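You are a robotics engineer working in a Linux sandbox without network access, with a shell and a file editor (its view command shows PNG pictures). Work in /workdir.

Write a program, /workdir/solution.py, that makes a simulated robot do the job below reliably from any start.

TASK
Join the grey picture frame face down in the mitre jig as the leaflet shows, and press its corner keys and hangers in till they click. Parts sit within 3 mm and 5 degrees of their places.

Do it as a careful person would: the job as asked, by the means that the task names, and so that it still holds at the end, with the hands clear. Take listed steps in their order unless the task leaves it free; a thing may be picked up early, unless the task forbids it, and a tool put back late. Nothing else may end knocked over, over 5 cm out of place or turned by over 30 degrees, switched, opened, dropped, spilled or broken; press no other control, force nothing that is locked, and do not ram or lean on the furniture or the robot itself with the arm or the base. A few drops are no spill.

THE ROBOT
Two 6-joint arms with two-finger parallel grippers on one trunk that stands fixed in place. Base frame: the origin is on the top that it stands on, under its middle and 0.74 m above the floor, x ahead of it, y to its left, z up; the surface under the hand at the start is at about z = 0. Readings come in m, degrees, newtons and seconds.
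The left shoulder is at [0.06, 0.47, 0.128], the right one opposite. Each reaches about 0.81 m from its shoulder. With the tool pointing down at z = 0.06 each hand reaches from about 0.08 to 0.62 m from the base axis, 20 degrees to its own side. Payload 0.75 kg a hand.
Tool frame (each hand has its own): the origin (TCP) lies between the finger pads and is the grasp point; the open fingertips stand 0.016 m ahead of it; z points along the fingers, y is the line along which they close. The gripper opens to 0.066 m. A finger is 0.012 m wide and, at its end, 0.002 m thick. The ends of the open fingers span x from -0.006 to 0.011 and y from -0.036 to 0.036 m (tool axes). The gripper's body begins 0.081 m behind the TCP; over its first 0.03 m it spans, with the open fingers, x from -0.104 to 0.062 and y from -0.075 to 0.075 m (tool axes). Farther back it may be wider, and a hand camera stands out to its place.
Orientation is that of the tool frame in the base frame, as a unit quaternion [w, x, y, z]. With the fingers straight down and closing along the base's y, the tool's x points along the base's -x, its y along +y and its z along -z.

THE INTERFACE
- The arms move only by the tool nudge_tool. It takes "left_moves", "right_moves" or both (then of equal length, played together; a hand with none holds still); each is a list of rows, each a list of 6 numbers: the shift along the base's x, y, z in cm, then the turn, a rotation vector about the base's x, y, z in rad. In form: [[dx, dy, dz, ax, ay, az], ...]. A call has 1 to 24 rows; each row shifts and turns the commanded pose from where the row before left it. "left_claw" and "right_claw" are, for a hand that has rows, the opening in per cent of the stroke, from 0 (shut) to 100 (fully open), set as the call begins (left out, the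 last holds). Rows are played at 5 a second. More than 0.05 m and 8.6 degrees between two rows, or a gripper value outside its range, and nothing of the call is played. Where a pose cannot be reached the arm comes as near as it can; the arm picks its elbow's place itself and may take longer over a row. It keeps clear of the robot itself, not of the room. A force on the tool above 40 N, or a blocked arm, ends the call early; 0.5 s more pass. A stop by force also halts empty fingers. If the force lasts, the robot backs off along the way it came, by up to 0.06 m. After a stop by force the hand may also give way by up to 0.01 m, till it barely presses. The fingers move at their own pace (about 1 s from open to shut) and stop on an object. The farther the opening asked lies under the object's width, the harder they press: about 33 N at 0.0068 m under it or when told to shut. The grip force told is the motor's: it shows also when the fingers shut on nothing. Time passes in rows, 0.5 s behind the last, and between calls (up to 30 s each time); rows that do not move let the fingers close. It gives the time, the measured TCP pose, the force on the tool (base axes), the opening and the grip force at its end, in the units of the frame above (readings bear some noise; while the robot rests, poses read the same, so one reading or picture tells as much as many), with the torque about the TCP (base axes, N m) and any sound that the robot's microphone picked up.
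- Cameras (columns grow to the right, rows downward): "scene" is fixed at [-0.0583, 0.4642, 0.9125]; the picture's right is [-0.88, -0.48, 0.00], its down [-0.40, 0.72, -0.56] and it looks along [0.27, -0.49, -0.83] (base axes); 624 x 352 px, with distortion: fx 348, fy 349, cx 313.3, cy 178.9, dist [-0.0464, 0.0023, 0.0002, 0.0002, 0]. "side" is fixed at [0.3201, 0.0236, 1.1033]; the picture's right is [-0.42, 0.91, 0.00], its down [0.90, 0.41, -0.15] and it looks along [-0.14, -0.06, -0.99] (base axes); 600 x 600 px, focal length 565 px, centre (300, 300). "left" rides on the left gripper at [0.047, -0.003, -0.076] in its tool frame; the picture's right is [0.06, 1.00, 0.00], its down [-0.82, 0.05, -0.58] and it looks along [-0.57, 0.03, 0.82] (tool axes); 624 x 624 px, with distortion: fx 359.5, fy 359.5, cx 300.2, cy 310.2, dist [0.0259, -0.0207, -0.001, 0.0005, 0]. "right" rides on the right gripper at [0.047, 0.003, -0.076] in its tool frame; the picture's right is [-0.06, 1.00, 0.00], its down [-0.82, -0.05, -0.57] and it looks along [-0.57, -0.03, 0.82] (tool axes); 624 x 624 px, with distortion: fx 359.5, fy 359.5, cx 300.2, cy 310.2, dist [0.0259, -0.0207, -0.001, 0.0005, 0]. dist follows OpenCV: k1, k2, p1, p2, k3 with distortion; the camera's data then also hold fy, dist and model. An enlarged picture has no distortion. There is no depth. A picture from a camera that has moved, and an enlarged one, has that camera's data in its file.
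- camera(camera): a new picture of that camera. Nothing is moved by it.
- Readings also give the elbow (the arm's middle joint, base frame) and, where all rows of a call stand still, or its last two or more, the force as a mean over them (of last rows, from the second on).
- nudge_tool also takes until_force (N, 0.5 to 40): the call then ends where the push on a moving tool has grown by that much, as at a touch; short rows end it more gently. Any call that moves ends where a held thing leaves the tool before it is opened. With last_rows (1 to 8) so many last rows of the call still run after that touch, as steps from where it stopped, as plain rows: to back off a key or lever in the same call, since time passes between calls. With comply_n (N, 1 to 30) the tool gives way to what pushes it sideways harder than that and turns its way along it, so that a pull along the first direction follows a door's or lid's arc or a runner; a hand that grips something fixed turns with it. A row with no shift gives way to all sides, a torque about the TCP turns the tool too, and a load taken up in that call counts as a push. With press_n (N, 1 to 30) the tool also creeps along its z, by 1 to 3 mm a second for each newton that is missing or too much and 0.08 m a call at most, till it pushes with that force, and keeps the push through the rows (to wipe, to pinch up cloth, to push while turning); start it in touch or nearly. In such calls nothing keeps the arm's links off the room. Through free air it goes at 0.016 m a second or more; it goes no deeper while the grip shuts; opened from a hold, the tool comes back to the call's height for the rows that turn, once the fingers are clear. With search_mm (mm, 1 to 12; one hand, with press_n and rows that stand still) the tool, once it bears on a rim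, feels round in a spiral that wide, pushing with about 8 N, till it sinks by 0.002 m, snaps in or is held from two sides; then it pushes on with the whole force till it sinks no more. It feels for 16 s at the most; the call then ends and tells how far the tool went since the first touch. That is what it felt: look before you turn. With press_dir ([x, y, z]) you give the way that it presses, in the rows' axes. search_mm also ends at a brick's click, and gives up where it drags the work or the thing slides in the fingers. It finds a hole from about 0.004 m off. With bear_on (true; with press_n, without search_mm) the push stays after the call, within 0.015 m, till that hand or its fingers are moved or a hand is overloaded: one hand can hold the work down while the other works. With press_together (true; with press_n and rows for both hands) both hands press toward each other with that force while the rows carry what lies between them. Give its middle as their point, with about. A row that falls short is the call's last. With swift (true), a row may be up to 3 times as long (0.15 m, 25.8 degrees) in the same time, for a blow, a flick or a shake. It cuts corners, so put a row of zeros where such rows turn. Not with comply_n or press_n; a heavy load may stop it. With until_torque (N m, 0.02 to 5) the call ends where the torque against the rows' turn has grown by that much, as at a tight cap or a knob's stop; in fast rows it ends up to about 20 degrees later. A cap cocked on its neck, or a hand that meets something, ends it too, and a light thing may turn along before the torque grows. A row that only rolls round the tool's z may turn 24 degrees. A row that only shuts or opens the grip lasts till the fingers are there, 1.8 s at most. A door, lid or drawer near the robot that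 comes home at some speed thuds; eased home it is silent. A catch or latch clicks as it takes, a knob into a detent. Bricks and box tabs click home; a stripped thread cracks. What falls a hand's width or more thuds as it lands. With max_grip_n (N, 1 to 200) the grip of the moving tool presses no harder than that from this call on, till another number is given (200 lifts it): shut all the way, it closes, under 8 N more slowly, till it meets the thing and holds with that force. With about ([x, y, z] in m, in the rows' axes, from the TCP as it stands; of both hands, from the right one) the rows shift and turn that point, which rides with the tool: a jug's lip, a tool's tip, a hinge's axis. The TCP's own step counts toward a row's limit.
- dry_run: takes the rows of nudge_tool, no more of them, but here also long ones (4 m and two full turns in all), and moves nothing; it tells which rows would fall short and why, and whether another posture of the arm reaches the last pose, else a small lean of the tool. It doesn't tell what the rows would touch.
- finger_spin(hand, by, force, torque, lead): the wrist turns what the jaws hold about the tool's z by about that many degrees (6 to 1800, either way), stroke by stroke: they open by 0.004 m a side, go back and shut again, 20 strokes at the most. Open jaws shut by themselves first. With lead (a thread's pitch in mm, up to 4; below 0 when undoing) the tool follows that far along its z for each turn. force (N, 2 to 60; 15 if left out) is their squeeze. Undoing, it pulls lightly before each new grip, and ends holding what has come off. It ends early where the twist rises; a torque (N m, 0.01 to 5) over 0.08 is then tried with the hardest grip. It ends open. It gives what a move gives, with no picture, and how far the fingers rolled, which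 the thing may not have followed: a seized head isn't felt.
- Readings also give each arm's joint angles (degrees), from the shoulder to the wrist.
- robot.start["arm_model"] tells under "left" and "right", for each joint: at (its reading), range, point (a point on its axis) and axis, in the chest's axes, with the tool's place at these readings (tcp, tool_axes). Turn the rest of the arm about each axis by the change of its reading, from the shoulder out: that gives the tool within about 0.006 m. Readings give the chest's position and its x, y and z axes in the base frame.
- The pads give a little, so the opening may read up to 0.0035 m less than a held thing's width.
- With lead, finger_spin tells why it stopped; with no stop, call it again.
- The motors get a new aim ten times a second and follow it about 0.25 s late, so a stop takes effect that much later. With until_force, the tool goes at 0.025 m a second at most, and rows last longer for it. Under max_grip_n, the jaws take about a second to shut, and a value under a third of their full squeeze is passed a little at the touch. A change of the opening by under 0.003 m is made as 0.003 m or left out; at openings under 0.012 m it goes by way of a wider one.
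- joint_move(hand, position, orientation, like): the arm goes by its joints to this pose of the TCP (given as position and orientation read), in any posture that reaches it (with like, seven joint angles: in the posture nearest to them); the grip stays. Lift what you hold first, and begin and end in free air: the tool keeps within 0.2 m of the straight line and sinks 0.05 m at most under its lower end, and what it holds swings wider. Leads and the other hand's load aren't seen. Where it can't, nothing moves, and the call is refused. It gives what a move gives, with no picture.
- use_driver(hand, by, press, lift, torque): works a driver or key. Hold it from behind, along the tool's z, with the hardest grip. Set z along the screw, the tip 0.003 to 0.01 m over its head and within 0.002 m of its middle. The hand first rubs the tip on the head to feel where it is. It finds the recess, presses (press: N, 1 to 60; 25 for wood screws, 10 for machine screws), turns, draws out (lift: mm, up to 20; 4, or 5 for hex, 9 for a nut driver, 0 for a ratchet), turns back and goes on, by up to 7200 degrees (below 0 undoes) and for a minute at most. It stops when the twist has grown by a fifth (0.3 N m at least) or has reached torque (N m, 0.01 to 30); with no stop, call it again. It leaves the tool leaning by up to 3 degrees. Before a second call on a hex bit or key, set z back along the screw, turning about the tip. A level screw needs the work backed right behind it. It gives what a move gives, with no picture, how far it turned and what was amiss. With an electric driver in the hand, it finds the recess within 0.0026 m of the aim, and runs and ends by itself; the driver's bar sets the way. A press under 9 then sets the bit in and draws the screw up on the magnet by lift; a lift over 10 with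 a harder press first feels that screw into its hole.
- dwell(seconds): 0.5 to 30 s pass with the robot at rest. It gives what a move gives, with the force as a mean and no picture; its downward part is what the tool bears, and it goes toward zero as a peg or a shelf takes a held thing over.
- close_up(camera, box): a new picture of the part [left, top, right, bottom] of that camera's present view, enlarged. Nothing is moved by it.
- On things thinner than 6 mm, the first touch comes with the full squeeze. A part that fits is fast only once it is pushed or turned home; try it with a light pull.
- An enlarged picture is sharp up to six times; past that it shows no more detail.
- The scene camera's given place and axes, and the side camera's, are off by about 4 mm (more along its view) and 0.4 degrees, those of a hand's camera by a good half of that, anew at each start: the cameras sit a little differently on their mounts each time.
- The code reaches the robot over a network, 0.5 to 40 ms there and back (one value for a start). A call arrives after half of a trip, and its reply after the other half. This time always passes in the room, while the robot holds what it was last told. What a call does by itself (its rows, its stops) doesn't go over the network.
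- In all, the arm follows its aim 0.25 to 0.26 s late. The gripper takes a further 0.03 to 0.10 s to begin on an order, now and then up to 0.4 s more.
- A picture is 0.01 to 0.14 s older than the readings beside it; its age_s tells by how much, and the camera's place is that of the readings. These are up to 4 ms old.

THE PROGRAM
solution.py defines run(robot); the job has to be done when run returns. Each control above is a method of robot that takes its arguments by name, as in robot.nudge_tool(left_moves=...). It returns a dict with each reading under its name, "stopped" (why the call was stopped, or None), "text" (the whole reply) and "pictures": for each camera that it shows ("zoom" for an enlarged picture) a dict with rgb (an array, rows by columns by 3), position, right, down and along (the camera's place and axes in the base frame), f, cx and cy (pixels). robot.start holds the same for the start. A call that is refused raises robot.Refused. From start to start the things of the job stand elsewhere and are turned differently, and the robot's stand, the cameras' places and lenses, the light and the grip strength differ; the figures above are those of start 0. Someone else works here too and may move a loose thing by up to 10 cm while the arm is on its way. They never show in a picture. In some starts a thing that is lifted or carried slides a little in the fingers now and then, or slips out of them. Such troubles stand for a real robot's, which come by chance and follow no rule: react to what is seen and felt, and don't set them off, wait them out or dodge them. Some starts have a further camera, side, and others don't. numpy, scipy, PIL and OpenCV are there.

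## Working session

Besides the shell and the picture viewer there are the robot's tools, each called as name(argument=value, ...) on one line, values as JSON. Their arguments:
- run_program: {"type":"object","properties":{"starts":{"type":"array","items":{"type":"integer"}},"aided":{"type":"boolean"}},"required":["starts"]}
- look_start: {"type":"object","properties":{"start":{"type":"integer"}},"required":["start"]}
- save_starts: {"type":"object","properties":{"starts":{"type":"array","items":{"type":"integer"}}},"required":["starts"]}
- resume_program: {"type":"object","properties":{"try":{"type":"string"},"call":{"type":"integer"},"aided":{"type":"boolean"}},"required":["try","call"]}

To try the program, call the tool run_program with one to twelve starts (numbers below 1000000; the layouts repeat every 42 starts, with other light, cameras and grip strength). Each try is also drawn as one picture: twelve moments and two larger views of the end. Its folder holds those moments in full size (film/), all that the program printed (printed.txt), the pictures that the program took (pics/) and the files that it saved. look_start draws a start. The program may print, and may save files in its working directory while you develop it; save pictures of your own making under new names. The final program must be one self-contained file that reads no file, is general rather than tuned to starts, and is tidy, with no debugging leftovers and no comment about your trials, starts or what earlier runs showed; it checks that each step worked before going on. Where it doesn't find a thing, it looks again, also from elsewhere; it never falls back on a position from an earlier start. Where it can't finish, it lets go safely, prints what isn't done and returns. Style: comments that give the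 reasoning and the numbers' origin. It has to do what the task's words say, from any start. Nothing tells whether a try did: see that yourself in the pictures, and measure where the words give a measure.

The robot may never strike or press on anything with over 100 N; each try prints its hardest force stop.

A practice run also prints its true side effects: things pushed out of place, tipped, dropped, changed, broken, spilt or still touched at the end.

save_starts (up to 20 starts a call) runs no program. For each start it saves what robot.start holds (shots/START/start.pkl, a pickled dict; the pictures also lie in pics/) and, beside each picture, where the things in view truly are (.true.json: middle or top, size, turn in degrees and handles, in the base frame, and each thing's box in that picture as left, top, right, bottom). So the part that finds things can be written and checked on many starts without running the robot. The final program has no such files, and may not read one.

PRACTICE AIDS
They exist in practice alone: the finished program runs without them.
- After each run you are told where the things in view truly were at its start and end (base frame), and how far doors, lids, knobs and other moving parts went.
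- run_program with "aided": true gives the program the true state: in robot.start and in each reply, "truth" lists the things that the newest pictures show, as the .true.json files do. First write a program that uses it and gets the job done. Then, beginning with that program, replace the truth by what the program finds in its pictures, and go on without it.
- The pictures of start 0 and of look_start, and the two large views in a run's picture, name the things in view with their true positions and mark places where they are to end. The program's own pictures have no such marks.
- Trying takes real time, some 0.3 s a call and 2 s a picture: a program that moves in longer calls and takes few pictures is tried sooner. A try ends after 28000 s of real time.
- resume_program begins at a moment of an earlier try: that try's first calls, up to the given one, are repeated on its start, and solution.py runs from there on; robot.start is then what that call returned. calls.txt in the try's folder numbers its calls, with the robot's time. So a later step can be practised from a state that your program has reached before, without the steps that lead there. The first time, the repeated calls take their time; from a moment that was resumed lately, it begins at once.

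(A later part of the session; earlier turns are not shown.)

```bash
cd /workdir; cat src/50_arm.py; cat dev/head.py dev/e_survey.py dev/t_col.py dev/dbg.py dev/log.py dev/tab.py
```

```text
# ----------------------------------------------------------------------------- moving an arm

# The hand pointing straight down, with its camera towards the robot.
DOWN = np.diag([-1.0, 1.0, -1.0])


class Arm:
    """One arm. Friction leaves each joint a dead band, which every move takes up beforehand."""

    SUBSETS = np.array(list(itertools.product((1, 0), repeat=6))[:-1])

    def __init__(self, robot, side, calibration):
        self.robot, self.side, self.calibration = robot, side, calibration
        self.chain = calibration.chains[side]
        self.tips = inv(MOUNTS[side]) @ TIP  # the hand's frame in the camera's
        self.slack = np.zeros(6)  # how far each joint's aim lies beyond where it stands
        self.load = None  # the part in the fingers
        self.sounds = []
        self.read(robot.start)

    def read(self, reply):
        w, *axis = reply[self.side + "_orientation"]
        self.q = self.chain.joints(pose(reply[self.side + "_position"], Rotation.from_quat([*axis, w]).as_matrix()))
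        self.opening = reply[self.side + "_opening"]
        self.force = np.array(reply[self.side + "_contact_force"])

    def camera(self, q=None):
        return self.calibration.camera(self.side, self.q if q is None else q)

    def hand(self, q=None):
        return self.camera(q) @ self.tips

    def joints(self, hand):
        return self.calibration.joints(self.side, hand @ inv(self.tips))

    def jacobian(self, local):
        """The change of the frame local (given in the hand's frame) for a turn of each joint."""
        now = self.hand() @ local
        return np.array([difference(T @ local, now) for T in self.hand(self.q + 1e-5 * np.eye(6))]).T / 1e-5

    def band(self):
        """Half of each joint's dead band, measured by small moves; the shoulder's grows with its load."""
        return np.array([0.16, 0.55 + 1.3 * self.chain.leverage(self.q)[0], 0.47, 0.19, 0.27, 0.23]) * DEG

    def play(self, aims, opening=None):
        """Plays the joint aims as rows, then two still rows, in which the joints creep to rest."""
        rows = []
        poses = self.chain.forward(np.array(aims))
        for A, B in zip(poses, poses[1:]):
            row = np.r_[100 * (B - A)[:3, 3], rotvec(B[:3, :3] @ A[:3, :3].T)]
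            count = 1 + int(max(norm(row[:3]) / 4.5, norm(row[3:]) / (8 * DEG)))
            rows += [(row / count).tolist()] * count
        rows += [[0.0] * 6] * 2
        claw = {} if opening is None else {self.side + "_claw": float(np.clip(100 * opening / STROKE, 0, 100))}
        for first in range(0, len(rows), 24):
            reply = self.robot.nudge_tool(**{self.side + "_moves": rows[first:first + 24]}, **claw)
            self.read(reply)
            if reply["stopped"]:
                self.slack = np.zeros(6)
                raise Trouble(f"the {self.side} arm was stopped: {reply['stopped']}")

    def drive(self, path, opening=None):
        """Takes the joints along a path, giving each the lead that it needs to start moving.

        Gives how far each joint's aim has ended up beyond its dead band."""
        q, slack, band = self.q, self.slack, self.band()
        aims = [q + slack]
        for goal in path:
            q, slack = goal, np.where(abs(goal - q) > 0.01 * DEG, np.sign(goal - q) * band, slack)
            aims.append(q + slack)
        self.play(aims, opening)
        # Gravity shifts the bands as the posture changes, so a joint that has come a long way is
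        # taken to be at its band's edge wherever it stands.
        lead = np.where(abs(self.q - aims[0]) > 3 * DEG, slack, aims[-1] - self.q)
        self.slack = np.clip(lead, -band, band)
        return aims[-1] - self.q - self.slack

    def grip(self, opening):
        self.play([self.q], opening)
        for _ in range(4):
            before = self.opening
            self.play([self.q])
            if abs(self.opening - before) < 0.2 * MM:
                break

    def settle(self, local, goal, tolerance, tries=8):
        """Brings the frame local (in the hand's frame) to goal, within six tolerances (mm, degrees).

        Each move lands some 0.5 mm off by chance, and more where a joint turns back, so each step
        uses those joints which promise the least error. If the aim runs 12 mm (15 N) ahead of the
        hand, something is in the way and the push is taken back. Gives the error that is left."""
        scale, pushed = np.r_[[MM] * 3, [DEG] * 3], np.zeros(6)
        for attempt in range(tries + 1):
            error = difference(goal, self.hand() @ local) / scale
            J = self.jacobian(local) / scale[:, None]
            say('      settle', attempt, error, self.slack / DEG, '%.1f' % norm(J[:3] @ pushed), self.force)  #DBG
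            if norm(J[:3] @ pushed) > 12:
                self.play(self.q - np.outer([0, 0.5, 1], pushed))
                break
            if (abs(error) < tolerance).all() or attempt == tries:
                break
            J, wanted, band = J / np.c_[tolerance], error / tolerance, self.band()
            steps = np.linalg.pinv(J * self.SUBSETS[:, None]) @ wanted * self.SUBSETS
            unsure = np.where(np.sign(steps) * self.slack > 0.5 * band, 0.05, 0.2) * band * self.SUBSETS
            step = steps[np.argmin(norm(steps @ J.T - wanted) ** 2 + norm(unsure * norm(J.T)) ** 2)]
            pushed += self.drive(self.q + np.outer([0.5, 1], step))
        return error

    def points(self, opening):
        """Points all over the hand and what it holds."""
        held = [apply(self.load.T, self.load.shape.corners), apply(self.load.T, self.load.shape.points[::4])] \
            if self.load else []
        return np.vstack([*hand_points(opening), *held])

    def travel(self, goal, relief, opening=None):
        """Straight up, over the relief with 20 mm to spare, and straight down to the hand pose goal."""
        end = self.joints(goal)
        way = self.hand(np.linspace(self.q, end, 30))
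        length = norm(np.diff(way[:, :3, 3], axis=0)).sum()
        turn = sum(angle(inv(A) @ B) for A, B in zip(way, way[1:]))
        way = self.hand(np.linspace(self.q, end, 2 + int(max(length / (30 * MM), turn / (6.5 * DEG)))))
        points = np.vstack([self.points(self.opening), *hand_points(opening or self.opening)])
        heights = way[:, 2, 3] - np.minimum(relief.clearance(way, points, 20) - 20 * MM, 0)
        heights = np.minimum(np.maximum.accumulate(heights), np.maximum.accumulate(heights[::-1])[::-1])
        rise, fall = heights[0] - way[0, 2, 3], heights[-1] - way[-1, 2, 3]
        up = [shifted(way[0], Z * h) for h in np.linspace(0, rise, 2 + int(rise / (12 * MM)))[1:] if rise > MM]
        if up:
            self.drive(self.joints(np.array(up)))
        over = shifted(way, np.outer(heights - way[:, 2, 3], Z))[1:]
        down = [shifted(goal, Z * h) for h in np.linspace(fall, 0, 2 + int(fall / (15 * MM)))[1:] if fall > MM]
        self.drive(self.joints(np.array([*over, *down])), opening)

    def viewpoint(self, point, distance, relief, avoid=()):
        """A hand pose that shows point between the open fingers, from as near overhead as is easy.

        It keeps away from the camera poses in avoid. Gives its cost too."""
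        outward = unit((point - self.chain.shoulder) * [1, 1, 0])
        R = (about(np.cross(outward, Z), np.radians([0, 15, 30, 45]))[:, None, None]
             @ about(Z, np.radians(np.arange(0, 360, 20)))[:, None]
             @ about(Y, np.radians([-10, 5, 20])) @ DOWN).reshape(-1, 3, 3)
        sight = unit(self.tips[:3, 3] - 0.01 * Y)
        hands = pose(point - R @ apply(inv(self.tips), sight * distance), R)
        q = self.joints(hands)
        slant = np.arccos(-(R @ self.tips[:3, :3].T @ sight)[:, 2])
        cost = self.chain.strain(q) + (slant / (25 * DEG)) ** 2 + 0.15 * norm(q - self.q) + 0.1 * q[:, 5] ** 2
        cost[relief.clearance(hands, self.points(STROKE), 20) < 20 * MM] = np.inf
        for camera in avoid:
            other = camera @ self.tips
            apart = norm((hands - other)[:, :3, 3]) / 0.1 + norm((hands - other)[:, :3, 1])
            cost += 2 * np.exp(-apart ** 2)
        return hands[np.argmin(cost)], cost.min()
import pickle as _pickle, time as _time
def say(*a):
    with open('say.txt','a') as f: print(*a,file=f)
class Recorder:
    def __init__(s,robot):
        s.r=robot; s.start=robot.start; s.Refused=robot.Refused; s.f=open('log.pkl','wb'); s.n=0; s.w('start',{},robot.start); s.last=robot.start; s.truth=robot.start.get('truth')
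    def w(s,name,kw,r):
        d=dict(r); d['pictures']={c:dict(p,rgb=cv2.imencode('.png',p['rgb'],[cv2.IMWRITE_PNG_COMPRESSION,1])[1]) for c,p in (r.get('pictures') or {}).items()}
        _pickle.dump((name,kw,d),s.f); s.f.flush()
    def __getattr__(s,name):
        def call(**kw):
            r=getattr(s.r,name)(**kw); s.n+=1; s.w(name,kw,r)
            if 'time_s' in r: s.last=r
            if r.get('truth'): s.truth=r['truth']
            return r
        return call
np.set_printoptions(precision=2,suppress=True,linewidth=190)
def run(robot):
    robot=Recorder(robot)
    cal=Calibration({s:Chain(robot.start,s) for s in MOUNTS}); arms={s:Arm(robot,s,cal) for s in MOUNTS}
    blind=Relief([(STANDS,np.eye(4)),(Shape([box((0,700),(-800,800),(0,50))],500),np.eye(4)),*[(LEAFLET,placed(420,y,0)) for y in(-200,0,200)]])
    truth=[]
    for p in (robot.start.get('truth') or []): truth.append(p)
    def park(a): a.travel(pose((0.27,0.5*np.sign(a.chain.shoulder[1]),0.2),DOWN),blind)
    park(arms['right'])
    for side,sg in(('left',1),('right',-1)):
        a=arms[side]; seen=[]
        for x,y in ((0.29,0.0),(0.36,0.17),(0.22,0.25),(0.33,0.38)):
            h,c=a.viewpoint(np.array([x,y*sg,0]),0.34,blind,seen); a.travel(h,blind,STROKE); robot.camera(camera=side); seen.append(a.camera())
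            say(side,x,y,'cost %.2f'%c,a.q/DEG,difference(a.hand(),h)/np.r_[[MM]*3,[DEG]*3])
        parts=[t for t in truth if (('moulding' in t['name'] and 'board' not in t['name']) if sg>0 else ('key' in t['name'] or 'hanger' in t['name']))]
        parts=[t for t in parts if 'plain short' in t['name']] if sg>0 else [t for t in parts if 'hanger' in t['name']]+[t for t in parts if 'key' in t['name']][:2]
        for t in parts:
            h,c=a.viewpoint(np.array(t['centre']),0.26 if sg>0 else 0.2,blind,seen[-1:])
            if np.isfinite(c):
                a.travel(h,blind); robot.camera(camera=side); seen.append(a.camera())
        if sg>0:
            T=pose((0.3,0.2,0.12),DOWN); a.travel(shifted(T,Z*0.03),blind)
            for dz,tol in((0.01,[1,1,3,1,1,1]),(0,[.6,.6,1,.7,.7,.5])):
                say('goal',dz); a.settle(np.eye(4),shifted(T,Z*dz),np.array(tol))
            for d in((2,0,0),(0,-2,0),(-1,1,-3)):
                T=shifted(T,np.array(d)*MM); say('goal',d); a.settle(np.eye(4),T,np.array([.6,.6,1.5,.7,.7,.5]))
        park(a)
from dbg import *
import log,sys
def say(*a): pass
exec(source(50)); np.set_printoptions(precision=2,suppress=True,linewidth=190,floatmode='fixed',sign=' ')
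class R: pass
def views(d):
    L=log.load(d); r=R(); r.start=L[0][2]; cal=Calibration({s:Chain(r.start,s) for s in MOUNTS}); arms={s:Arm(r,s,cal) for s in MOUNTS}; V=[]
    for name,kw,x in L[1:]:
        if name=='camera':
            a=arms[kw['camera']]; v=View(x['pictures'][a.side]); v.valid[v.silhouette([f*MM for f in fingers(a.opening)],a.tips,12)]=0; v.side=a.side; v.q=a.q; v.pose=a.camera(); V.append(v)
        else:
            for a in arms.values(): a.read(x)
    return L,V
def table(V):
    S=[]
    for v in V:
        g=np.stack(np.meshgrid(np.arange(.1,.43,.004),np.arange(-.5,.5,.004),[0]),-1).reshape(-1,3); c=apply(inv(v.pose),g); px=v.project(c)[c[:,2]>.05]; px=px[v.shows(px)]
        S.append(sample(v.tones,px[:,None])[:,0])
    S=np.vstack(S); S=S[S[:,0]>np.median(S[:,0])-0.2]
    H,a,b=np.histogram2d(S[:,1],S[:,2],120,[[-.6,.6],[-.4,.8]]); H=cv2.GaussianBlur(H,(0,0),2); i,j=np.unravel_index(H.argmax(),H.shape)
    m=norm(S[:,1:]-[a[i]+.005,b[j]+.005])<.04; return np.median(S[m],0),m.mean(),np.percentile(S[m,0],[2,98])
if __name__=='__main__':
  ims=[]
  for d in sorted(glob.glob('/workdir/runs/012_*')):
    L,V=views(d)
    for h in MOUNTS:
        W=[v for v in V if v.side==h]; t,fr,br=table(W[:4]); print(d[-8:],h,t,'%.2f'%fr,br-t[0])
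        if d.split('start')[1] in sys.argv[1:]:
            v=W[2] if h=='left' else W[3]; rel=cv2.GaussianBlur(v.tones,(0,0),1)-t
            row=[np.clip(v.rgb[:,:,::-1]*1.2,0,255).astype('u1')]+[cv2.applyColorMap(np.clip(128+rel[...,k]*g,0,255).astype('u1'),cv2.COLORMAP_TURBO) for k,g in((0,128),(1,400),(2,256))]
            ims+=[cv2.resize(i,None,fx=.62,fy=.62,interpolation=cv2.INTER_AREA) for i in row]
  sheet(ims,4)
import json,cv2,numpy as np,glob,os
def loadpic(f):
    p=json.load(open(f[:-4]+'.json')); p={k:(np.array(v) if isinstance(v,list) else v) for k,v in p.items()}
    p['rgb']=cv2.imread(f)[:,:,::-1].copy(); return p
def source(upto=99):
    return ''.join(open(f).read() for f in sorted(glob.glob('/workdir/src/*.py')) if int(os.path.basename(f)[:2])<=upto)
def draw(ns,view,items,sc=1,crop=None,gain=1.3,text=''):
    im=np.clip(view.rgb[:,:,::-1]*float(gain),0,255).astype('u1')
    x0,y0=0,0
    if crop is not None:
        x0,y0,x1,y1=[int(c) for c in crop]; im=cv2.copyMakeBorder(im,400,400,400,400,0)[y0+400:y1+400,x0+400:x1+400]
    im=cv2.resize(im,None,fx=sc,fy=sc,interpolation=cv2.INTER_CUBIC)
    cols=[(0,0,255),(255,0,255),(255,255,0),(0,255,0),(0,255,255),(255,0,0)]
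    for k,it in enumerate(items):
        shape,T=it[:2]; cov=it[2] if len(it)>2 else ()
        idx,px,n=ns['visible_edges'](view,shape,T,cov)
        for u in (px-[x0,y0]+0.5)*sc-0.5: cv2.circle(im,(int(round(u[0]*16)),int(round(u[1]*16))),10,cols[k%6],-1,cv2.LINE_AA,4)
    if text: cv2.putText(im,text,(4,16),0,0.5,(0,255,255),1)
    return im
def sheet(ims,n,out='/workdir/dev/m.png'):
    H=max(i.shape[0] for i in ims);W=max(i.shape[1] for i in ims)
    ims=[cv2.copyMakeBorder(i,0,H-i.shape[0],0,W-i.shape[1],0) for i in ims]
    while len(ims)%n: ims.append(ims[0]*0)
    cv2.imwrite(out,np.vstack([np.hstack(ims[i:i+n]) for i in range(0,len(ims),n)]))
import pickle,cv2
def load(d):
    L=[]
    with open(d+'/log.pkl','rb') as f:
        while True:
            try: name,kw,r=pickle.load(f)
            except (EOFError,pickle.UnpicklingError): break
            for p in r['pictures'].values(): p['rgb']=cv2.imdecode(p['rgb'],1)
            L.append((name,kw,r))
    return L
import json,glob,pickle,sys,os
def truth(s):
    T=[]
    for f in sorted(glob.glob(f'/workdir/shots/{s}/pics/*.true.json')):
        for t in json.load(open(f))['things']:
            if not any(u['name']==t['name'] and u['centre']==t['centre'] for u in T): T.append(t)
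    return sorted(T,key=lambda t:t['name'])
if __name__=='__main__':
  for s in map(int,sys.argv[1:]):
    st=pickle.load(open(f'/workdir/shots/{s}/start.pkl','rb'))
    print('==',s,list(st['pictures']),st['left_position'],st['right_position'], st['chest position'], st['arm_model']['left']['point'][1], 'scene',st['pictures']['scene']['position'])
    for t in truth(s): print('   %-24s'%t['name'],t['centre'],t['size'],t['yaw'],t['tilt'])
```

```bash
cd /workdir; python dev/tab.py 0 3 13; ls runs; ls runs/012_start3; cat dev/show.py dev/t_fin4.py dev/t_kf.py; nproc; free -g
```

```text
== 0 ['scene', 'right', 'left', 'side'] [0.3522, 0.0411, 0.2125] [0.4534, -0.3868, 0.2143] [0.0, 0.0, 0.1281] [0.06, 0.47, 0.0] scene [-0.0583  0.4642  0.9125]
   bridge hanger            [0.109, -0.221, 0.005] [0.042, 0.01, 0.017] -110.0 90
   bridge hanger            [0.324, -0.394, 0.011] [0.042, 0.01, 0.017] 27.0 90
   corner key               [0.242, -0.395, 0.015] [0.039, 0.039, 0.018] 167.0 19
   corner key               [0.445, -0.232, 0.009] [0.039, 0.039, 0.018] -101.0 19
   corner key               [0.3, -0.234, 0.017] [0.039, 0.039, 0.018] 79.0 0
   corner key               [0.407, -0.399, 0.012] [0.039, 0.039, 0.018] 143.0 18
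   drilled long moulding    [0.302, 0.306, 0.016] [0.24, 0.028, 0.02] -4.0 0
   drilled short moulding   [0.293, 0.186, 0.016] [0.18, 0.028, 0.02] -4.0 0
   fittings board           [0.31, -0.31, 0.009] [0.2, 0.23, 0.017] -90.0 0
   joining leaflet          [0.585, -0.044, 0.133] [0.42, 0.193, 0.265] -90.0 0
   lantern plinth           [0.577, -0.508, 0.012] [0.14, 0.14, 0.024] -77.0 0
   mitre jig                [0.29, -0.03, 0.014] [0.29, 0.23, 0.027] -90.0 0
   moulding board           [0.3, 0.276, 0.003] [0.25, 0.27, 0.006] -94.0 0
   plain long moulding      [0.298, 0.246, 0.016] [0.24, 0.028, 0.02] -4.0 0
   plain short moulding     [0.306, 0.365, 0.016] [0.18, 0.028, 0.02] -4.0 0
== 3 ['scene', 'right', 'left', 'side'] [0.2902, 0.0003, 0.2128] [0.3806, -0.4028, 0.2893] [-0.0002, -0.0001, 0.1282] [0.06, 0.47, 0.0] scene [ 0.0103 -0.6999  0.7707]
   bridge hanger            [0.353, -0.425, 0.011] [0.042, 0.01, 0.017] -104.0 90
   bridge hanger            [0.41, -0.36, 0.011] [0.042, 0.01, 0.017] -71.0 90
   corner key               [0.202, -0.342, 0.017] [0.039, 0.039, 0.018] 157.0 0
   corner key               [0.252, -0.448, 0.015] [0.039, 0.039, 0.018] -130.0 13
   corner key               [0.317, -0.293, 0.017] [0.039, 0.039, 0.018] 24.0 0
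   corner key               [0.432, -0.291, 0.009] [0.039, 0.039, 0.018] -161.0 19
   drilled long moulding    [0.289, 0.27, 0.016] [0.24, 0.028, 0.02] 11.0 0
   drilled short moulding   [0.366, 0.14, 0.016] [0.18, 0.028, 0.02] 6.0 0
   fittings board           [0.304, -0.372, 0.009] [0.2, 0.23, 0.017] -84.0 0
   joining leaflet          [0.575, -0.08, 0.133] [0.42, 0.193, 0.265] -90.0 0
   lantern plinth           [0.54, -0.531, 0.012] [0.14, 0.14, 0.024] -62.0 0
   mitre jig                [0.29, -0.08, 0.014] [0.29, 0.23, 0.027] -90.0 0
   moulding board           [0.295, 0.24, 0.003] [0.25, 0.27, 0.006] -79.0 0
   plain long moulding      [0.411, 0.206, 0.016] [0.24, 0.028, 0.02] -172.0 0
   plain short moulding     [0.344, 0.361, 0.016] [0.18, 0.028, 0.02] 16.0 0
== 13 ['scene', 'right', 'left', 'side'] [0.339, 0.1028, 0.2135] [0.3955, -0.2707, 0.2143] [-0.0001, 0.0002, 0.128] [0.06, 0.47, 0.0] scene [-0.2028  0.7121  0.6717]
   bridge hanger            [0.288, -0.314, 0.011] [0.042, 0.01, 0.017] -9.0 90
   bridge hanger            [0.438, -0.4, 0.009] [0.042, 0.01, 0.017] 82.0 180
   corner key               [0.198, -0.22, 0.012] [0.039, 0.039, 0.018] -51.0 28
   corner key               [0.347, -0.418, 0.012] [0.039, 0.039, 0.018] -101.0 16
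   corner key               [0.4, -0.28, 0.017] [0.039, 0.039, 0.018] -52.0 0
   corner key               [0.285, -0.22, 0.012] [0.039, 0.039, 0.018] 162.0 28
   drilled long moulding    [0.316, 0.353, 0.016] [0.24, 0.028, 0.02] -8.0 0
   drilled short moulding   [0.3, 0.234, 0.016] [0.18, 0.028, 0.02] -8.0 0
   fittings board           [0.31, -0.325, 0.009] [0.2, 0.23, 0.017] -90.0 0
   joining leaflet          [0.539, -0.06, 0.133] [0.42, 0.193, 0.265] -90.0 0
   lantern plinth           [0.584, -0.513, 0.012] [0.14, 0.14, 0.024] -81.0 0
   mitre jig                [0.29, -0.03, 0.014] [0.29, 0.23, 0.027] -90.0 0
   moulding board           [0.312, 0.323, 0.003] [0.25, 0.27, 0.006] -98.0 0
   plain long moulding      [0.308, 0.293, 0.016] [0.24, 0.028, 0.02] -8.0 0
   plain short moulding     [0.377, 0.402, 0.016] [0.18, 0.028, 0.02] 166.0 0
002_start1
005_start1
006_start1
007_start0
007_start2
007_start5
008_start9
009_start3
009_start4
010_start0
011_start0
012_start1
012_start12
012_start13
012_start16
012_start2
012_start20
012_start3
012_start35
012_start37
012_start4
012_start5
012_start7
calls.txt
film
film.png
log.pkl
pics
printed.txt
say.txt
solution.py
import sys,log,cv2,numpy as np
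from dbg import sheet
L=log.load('/workdir/runs/'+sys.argv[1]); sel=[int(a) for a in sys.argv[2:]]
ims=[]
for n,(name,kw,r) in enumerate(L):
    if name=='camera' and (not sel or n in sel):
        im=np.clip(list(r['pictures'].values())[0]['rgb'][:,:,::-1]*1.3,0,255).astype('u1'); 
        if len(sel)==0 or len(sel)>6: im=cv2.resize(im,None,fx=.6,fy=.6,interpolation=cv2.INTER_AREA)
        cv2.putText(im,'%d %s'%(n,kw['camera']),(4,16),0,0.5,(0,255,255),1); ims.append(im)
sheet(ims[:20],4 if len(ims)>6 else min(3,len(ims)))
from t_fin3 import *
import pickle
from tune import tune
def fingers(p,w):
    S=[]
    for s in(1,-1):
        k=66/46
        tip=[(x,y,16) for x in(p['x0'],p['x1']) for y in(0,p['t'])]
        base=[(p['x0']-p['a']*66,p['g']*66,-50),(p['x0']-p['a']*66,p['t']+p['o']*66,-50),(p['x1']+p['b']*66,p['g']*66,-50),(p['x1']+p['b']*66,p['t']+p['o']*66,-50)]
        S.append([(x,s*(y+w/2),z) for x,y,z in tip+base])
    return Shape(S,1.0)
PF=dict(x0=-2,x1=8,t=1.5,a=.357,b=.21,g=.1,o=.44)
def prep(v):
    v.valid[:, :]=0; v.valid[180:420,110:490]=1; return v
def fit(v,sh,h):
    T0=inv(MOUNT[h]); cov=spread(3*MM,0.3*DEG,MOUNT[h])
    m=cv2.GaussianBlur(np.clip((np.log(70)-v.tones[...,0])*2,0,1).astype('f4'),(0,0),1)
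    f=fit_edges(v,sh,T0,cov,(10,6,3),mask=m); return fit_edges(v,sh,T0,cov,(2,1,1),start=f.T)
if __name__=='__main__':
  sh=fingers(PF,66); ims=[]
  for h in MOUNT:
    A=[]
    for s in range(60):
        v=prep(View(loadpic(f'/workdir/shots/{s}/pics/000_{h}.png'))); f=fit(v,sh,h); M=inv(f.T)
        A.append([*(M[:3,3]-MOUNT[h][:3,3])/MM,*rotvec(M@inv(MOUNT[h]))/DEG,f.score])
        if s<3: ims.append(draw(globals(),v,[(sh,f.T)],1.5,(100,170,500,430),2))
    A=np.array(A); print(h,A.mean(0),A.std(0),A[:,-1].min())
  sheet(ims,3)
from dbg import *
exec(source(45)); np.set_printoptions(precision=2,suppress=True,linewidth=190)
import time,sys
def tool(r,h):
    q=r[h+'_orientation']; return pose(r[h+'_position'],Rotation.from_quat([*q[1:],q[0]]).as_matrix())
def orange(v): return cv2.GaussianBlur(np.clip((v.tones[...,1]-0.25)/0.25,0,1).astype('f4'),(0,0),1)
ALL=[]
for s in(0,2,5):
    d=f'/workdir/runs/007_start{s}/'; L=[json.loads(l) for l in open(d+'log.jsonl')]
    ch={h:Chain(L[0]['r'],h) for h in MOUNTS}; cal=Calibration(ch)
    jig=[t for t in L[0]['r']['truth'] if t['name']=='mitre jig'][0]
    cal.add('jig',placed(jig['centre'][0]*1e3+10,jig['centre'][1]*1e3-10,0,2))
    V=[]
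    for x in L:
        if 'left_position' in x['r']: last=x['r']
        elif x['name']=='camera' and x['kw']['camera'] in MOUNTS:
            h=x['kw']['camera']; v=View(loadpic(d+'my/%04d_%s.png'%(x['n'],h))); v.valid[v.silhouette([f*MM for f in fingers(last[h+'_opening'])],inv(MOUNTS[h])@TIP,12)]=0
            V.append((h,ch[h].joints(tool(last,h)),v))
    E=[]; t0=time.time(); ims=[]
    for rep in range(2):
      cal.forget(); n={h:0 for h in ch}
      for h,q,v in V:
        n[h]+=1
        if rep==0 and n[h]>3: continue
        cal.move(h,q); ex=cal.expect(h,q,'jig'); T,cov,_=ex; st=None
        f=fit_edges(v,JIG,T,cov,mask=orange(v))
        C=cal.camera(h,q); tipc=inv(MOUNTS[h])@TIP
        e=((cal.landmark('jig')@inv(f.T)@tipc)[:3,3]-(C@tipc)[:3,3])/MM
        dd=difference(f.T,T); chi=dd@np.linalg.solve(cov-f.cov+1e-12*np.eye(6),dd)
        if rep and n[h]>5 and f.score>0.4: E.append([*e,chi,f.score])
        if s==0 and rep and n[h]<12: print(h,n[h],'%.2f %d'%(f.score,f.count),e,'chi %.1f'%chi)
        if rep and f.score<0.55 and len(ims)<6: ims.append(draw(globals(),v,[(JIG,f.T)],0.8,None,1.5,"%d %s %d %.2f"%(s,h,n[h],f.score))); ALL.append(ims[-1])
        if f.score>0.4: cal.correct(ex,f)
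    E=np.array(E); print(s,len(E),'rms',np.sqrt((E[:,:3]**2).mean(0)),'max',abs(E[:,:3]).max(0),'chi',E[:,3].mean(),np.median(E[:,3]),'score',E[:,4].mean(),'t/view',(time.time()-t0)/len(V))
    for h in ch:
        o=cal.state[cal.slots[h]]; print('  ',h,o[:6]/DEG,o[6:10]/DEG,o[10:13]/MM,o[13:16]/DEG)
    print('   jig',cal.state[cal.slots['jig']]/[MM,MM,DEG],jig['centre'])
if ALL: sheet(ALL[:6],3)
2
               total        used        free      shared  buff/cache   available
Mem:               3           0           3           0           0           3
Swap:              0           0           0
```

View /workdir/start0/pics/000_side.png

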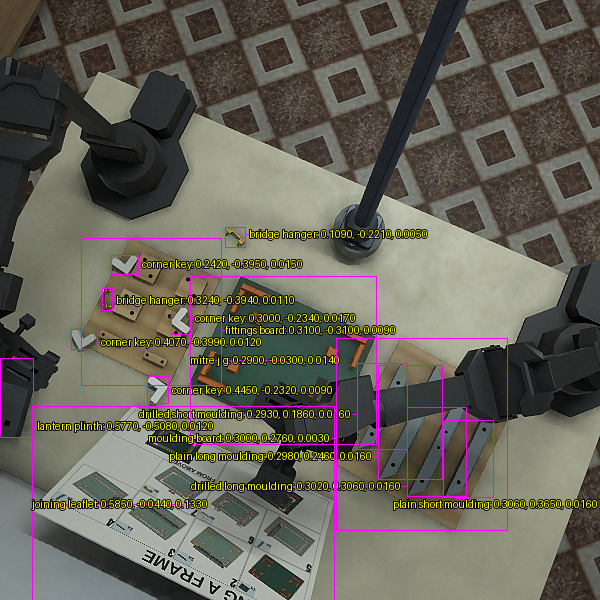

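```bash
cd /workdir/dev; python show.py 012_start3; cat ../runs/012_start3/calls.txt | tail -5
```

```text
33 50.1 s nudge_tool
34 50.1 s camera
35 53.1 s nudge_tool
36 53.1 s camera
37 55.0 s nudge_tool
```

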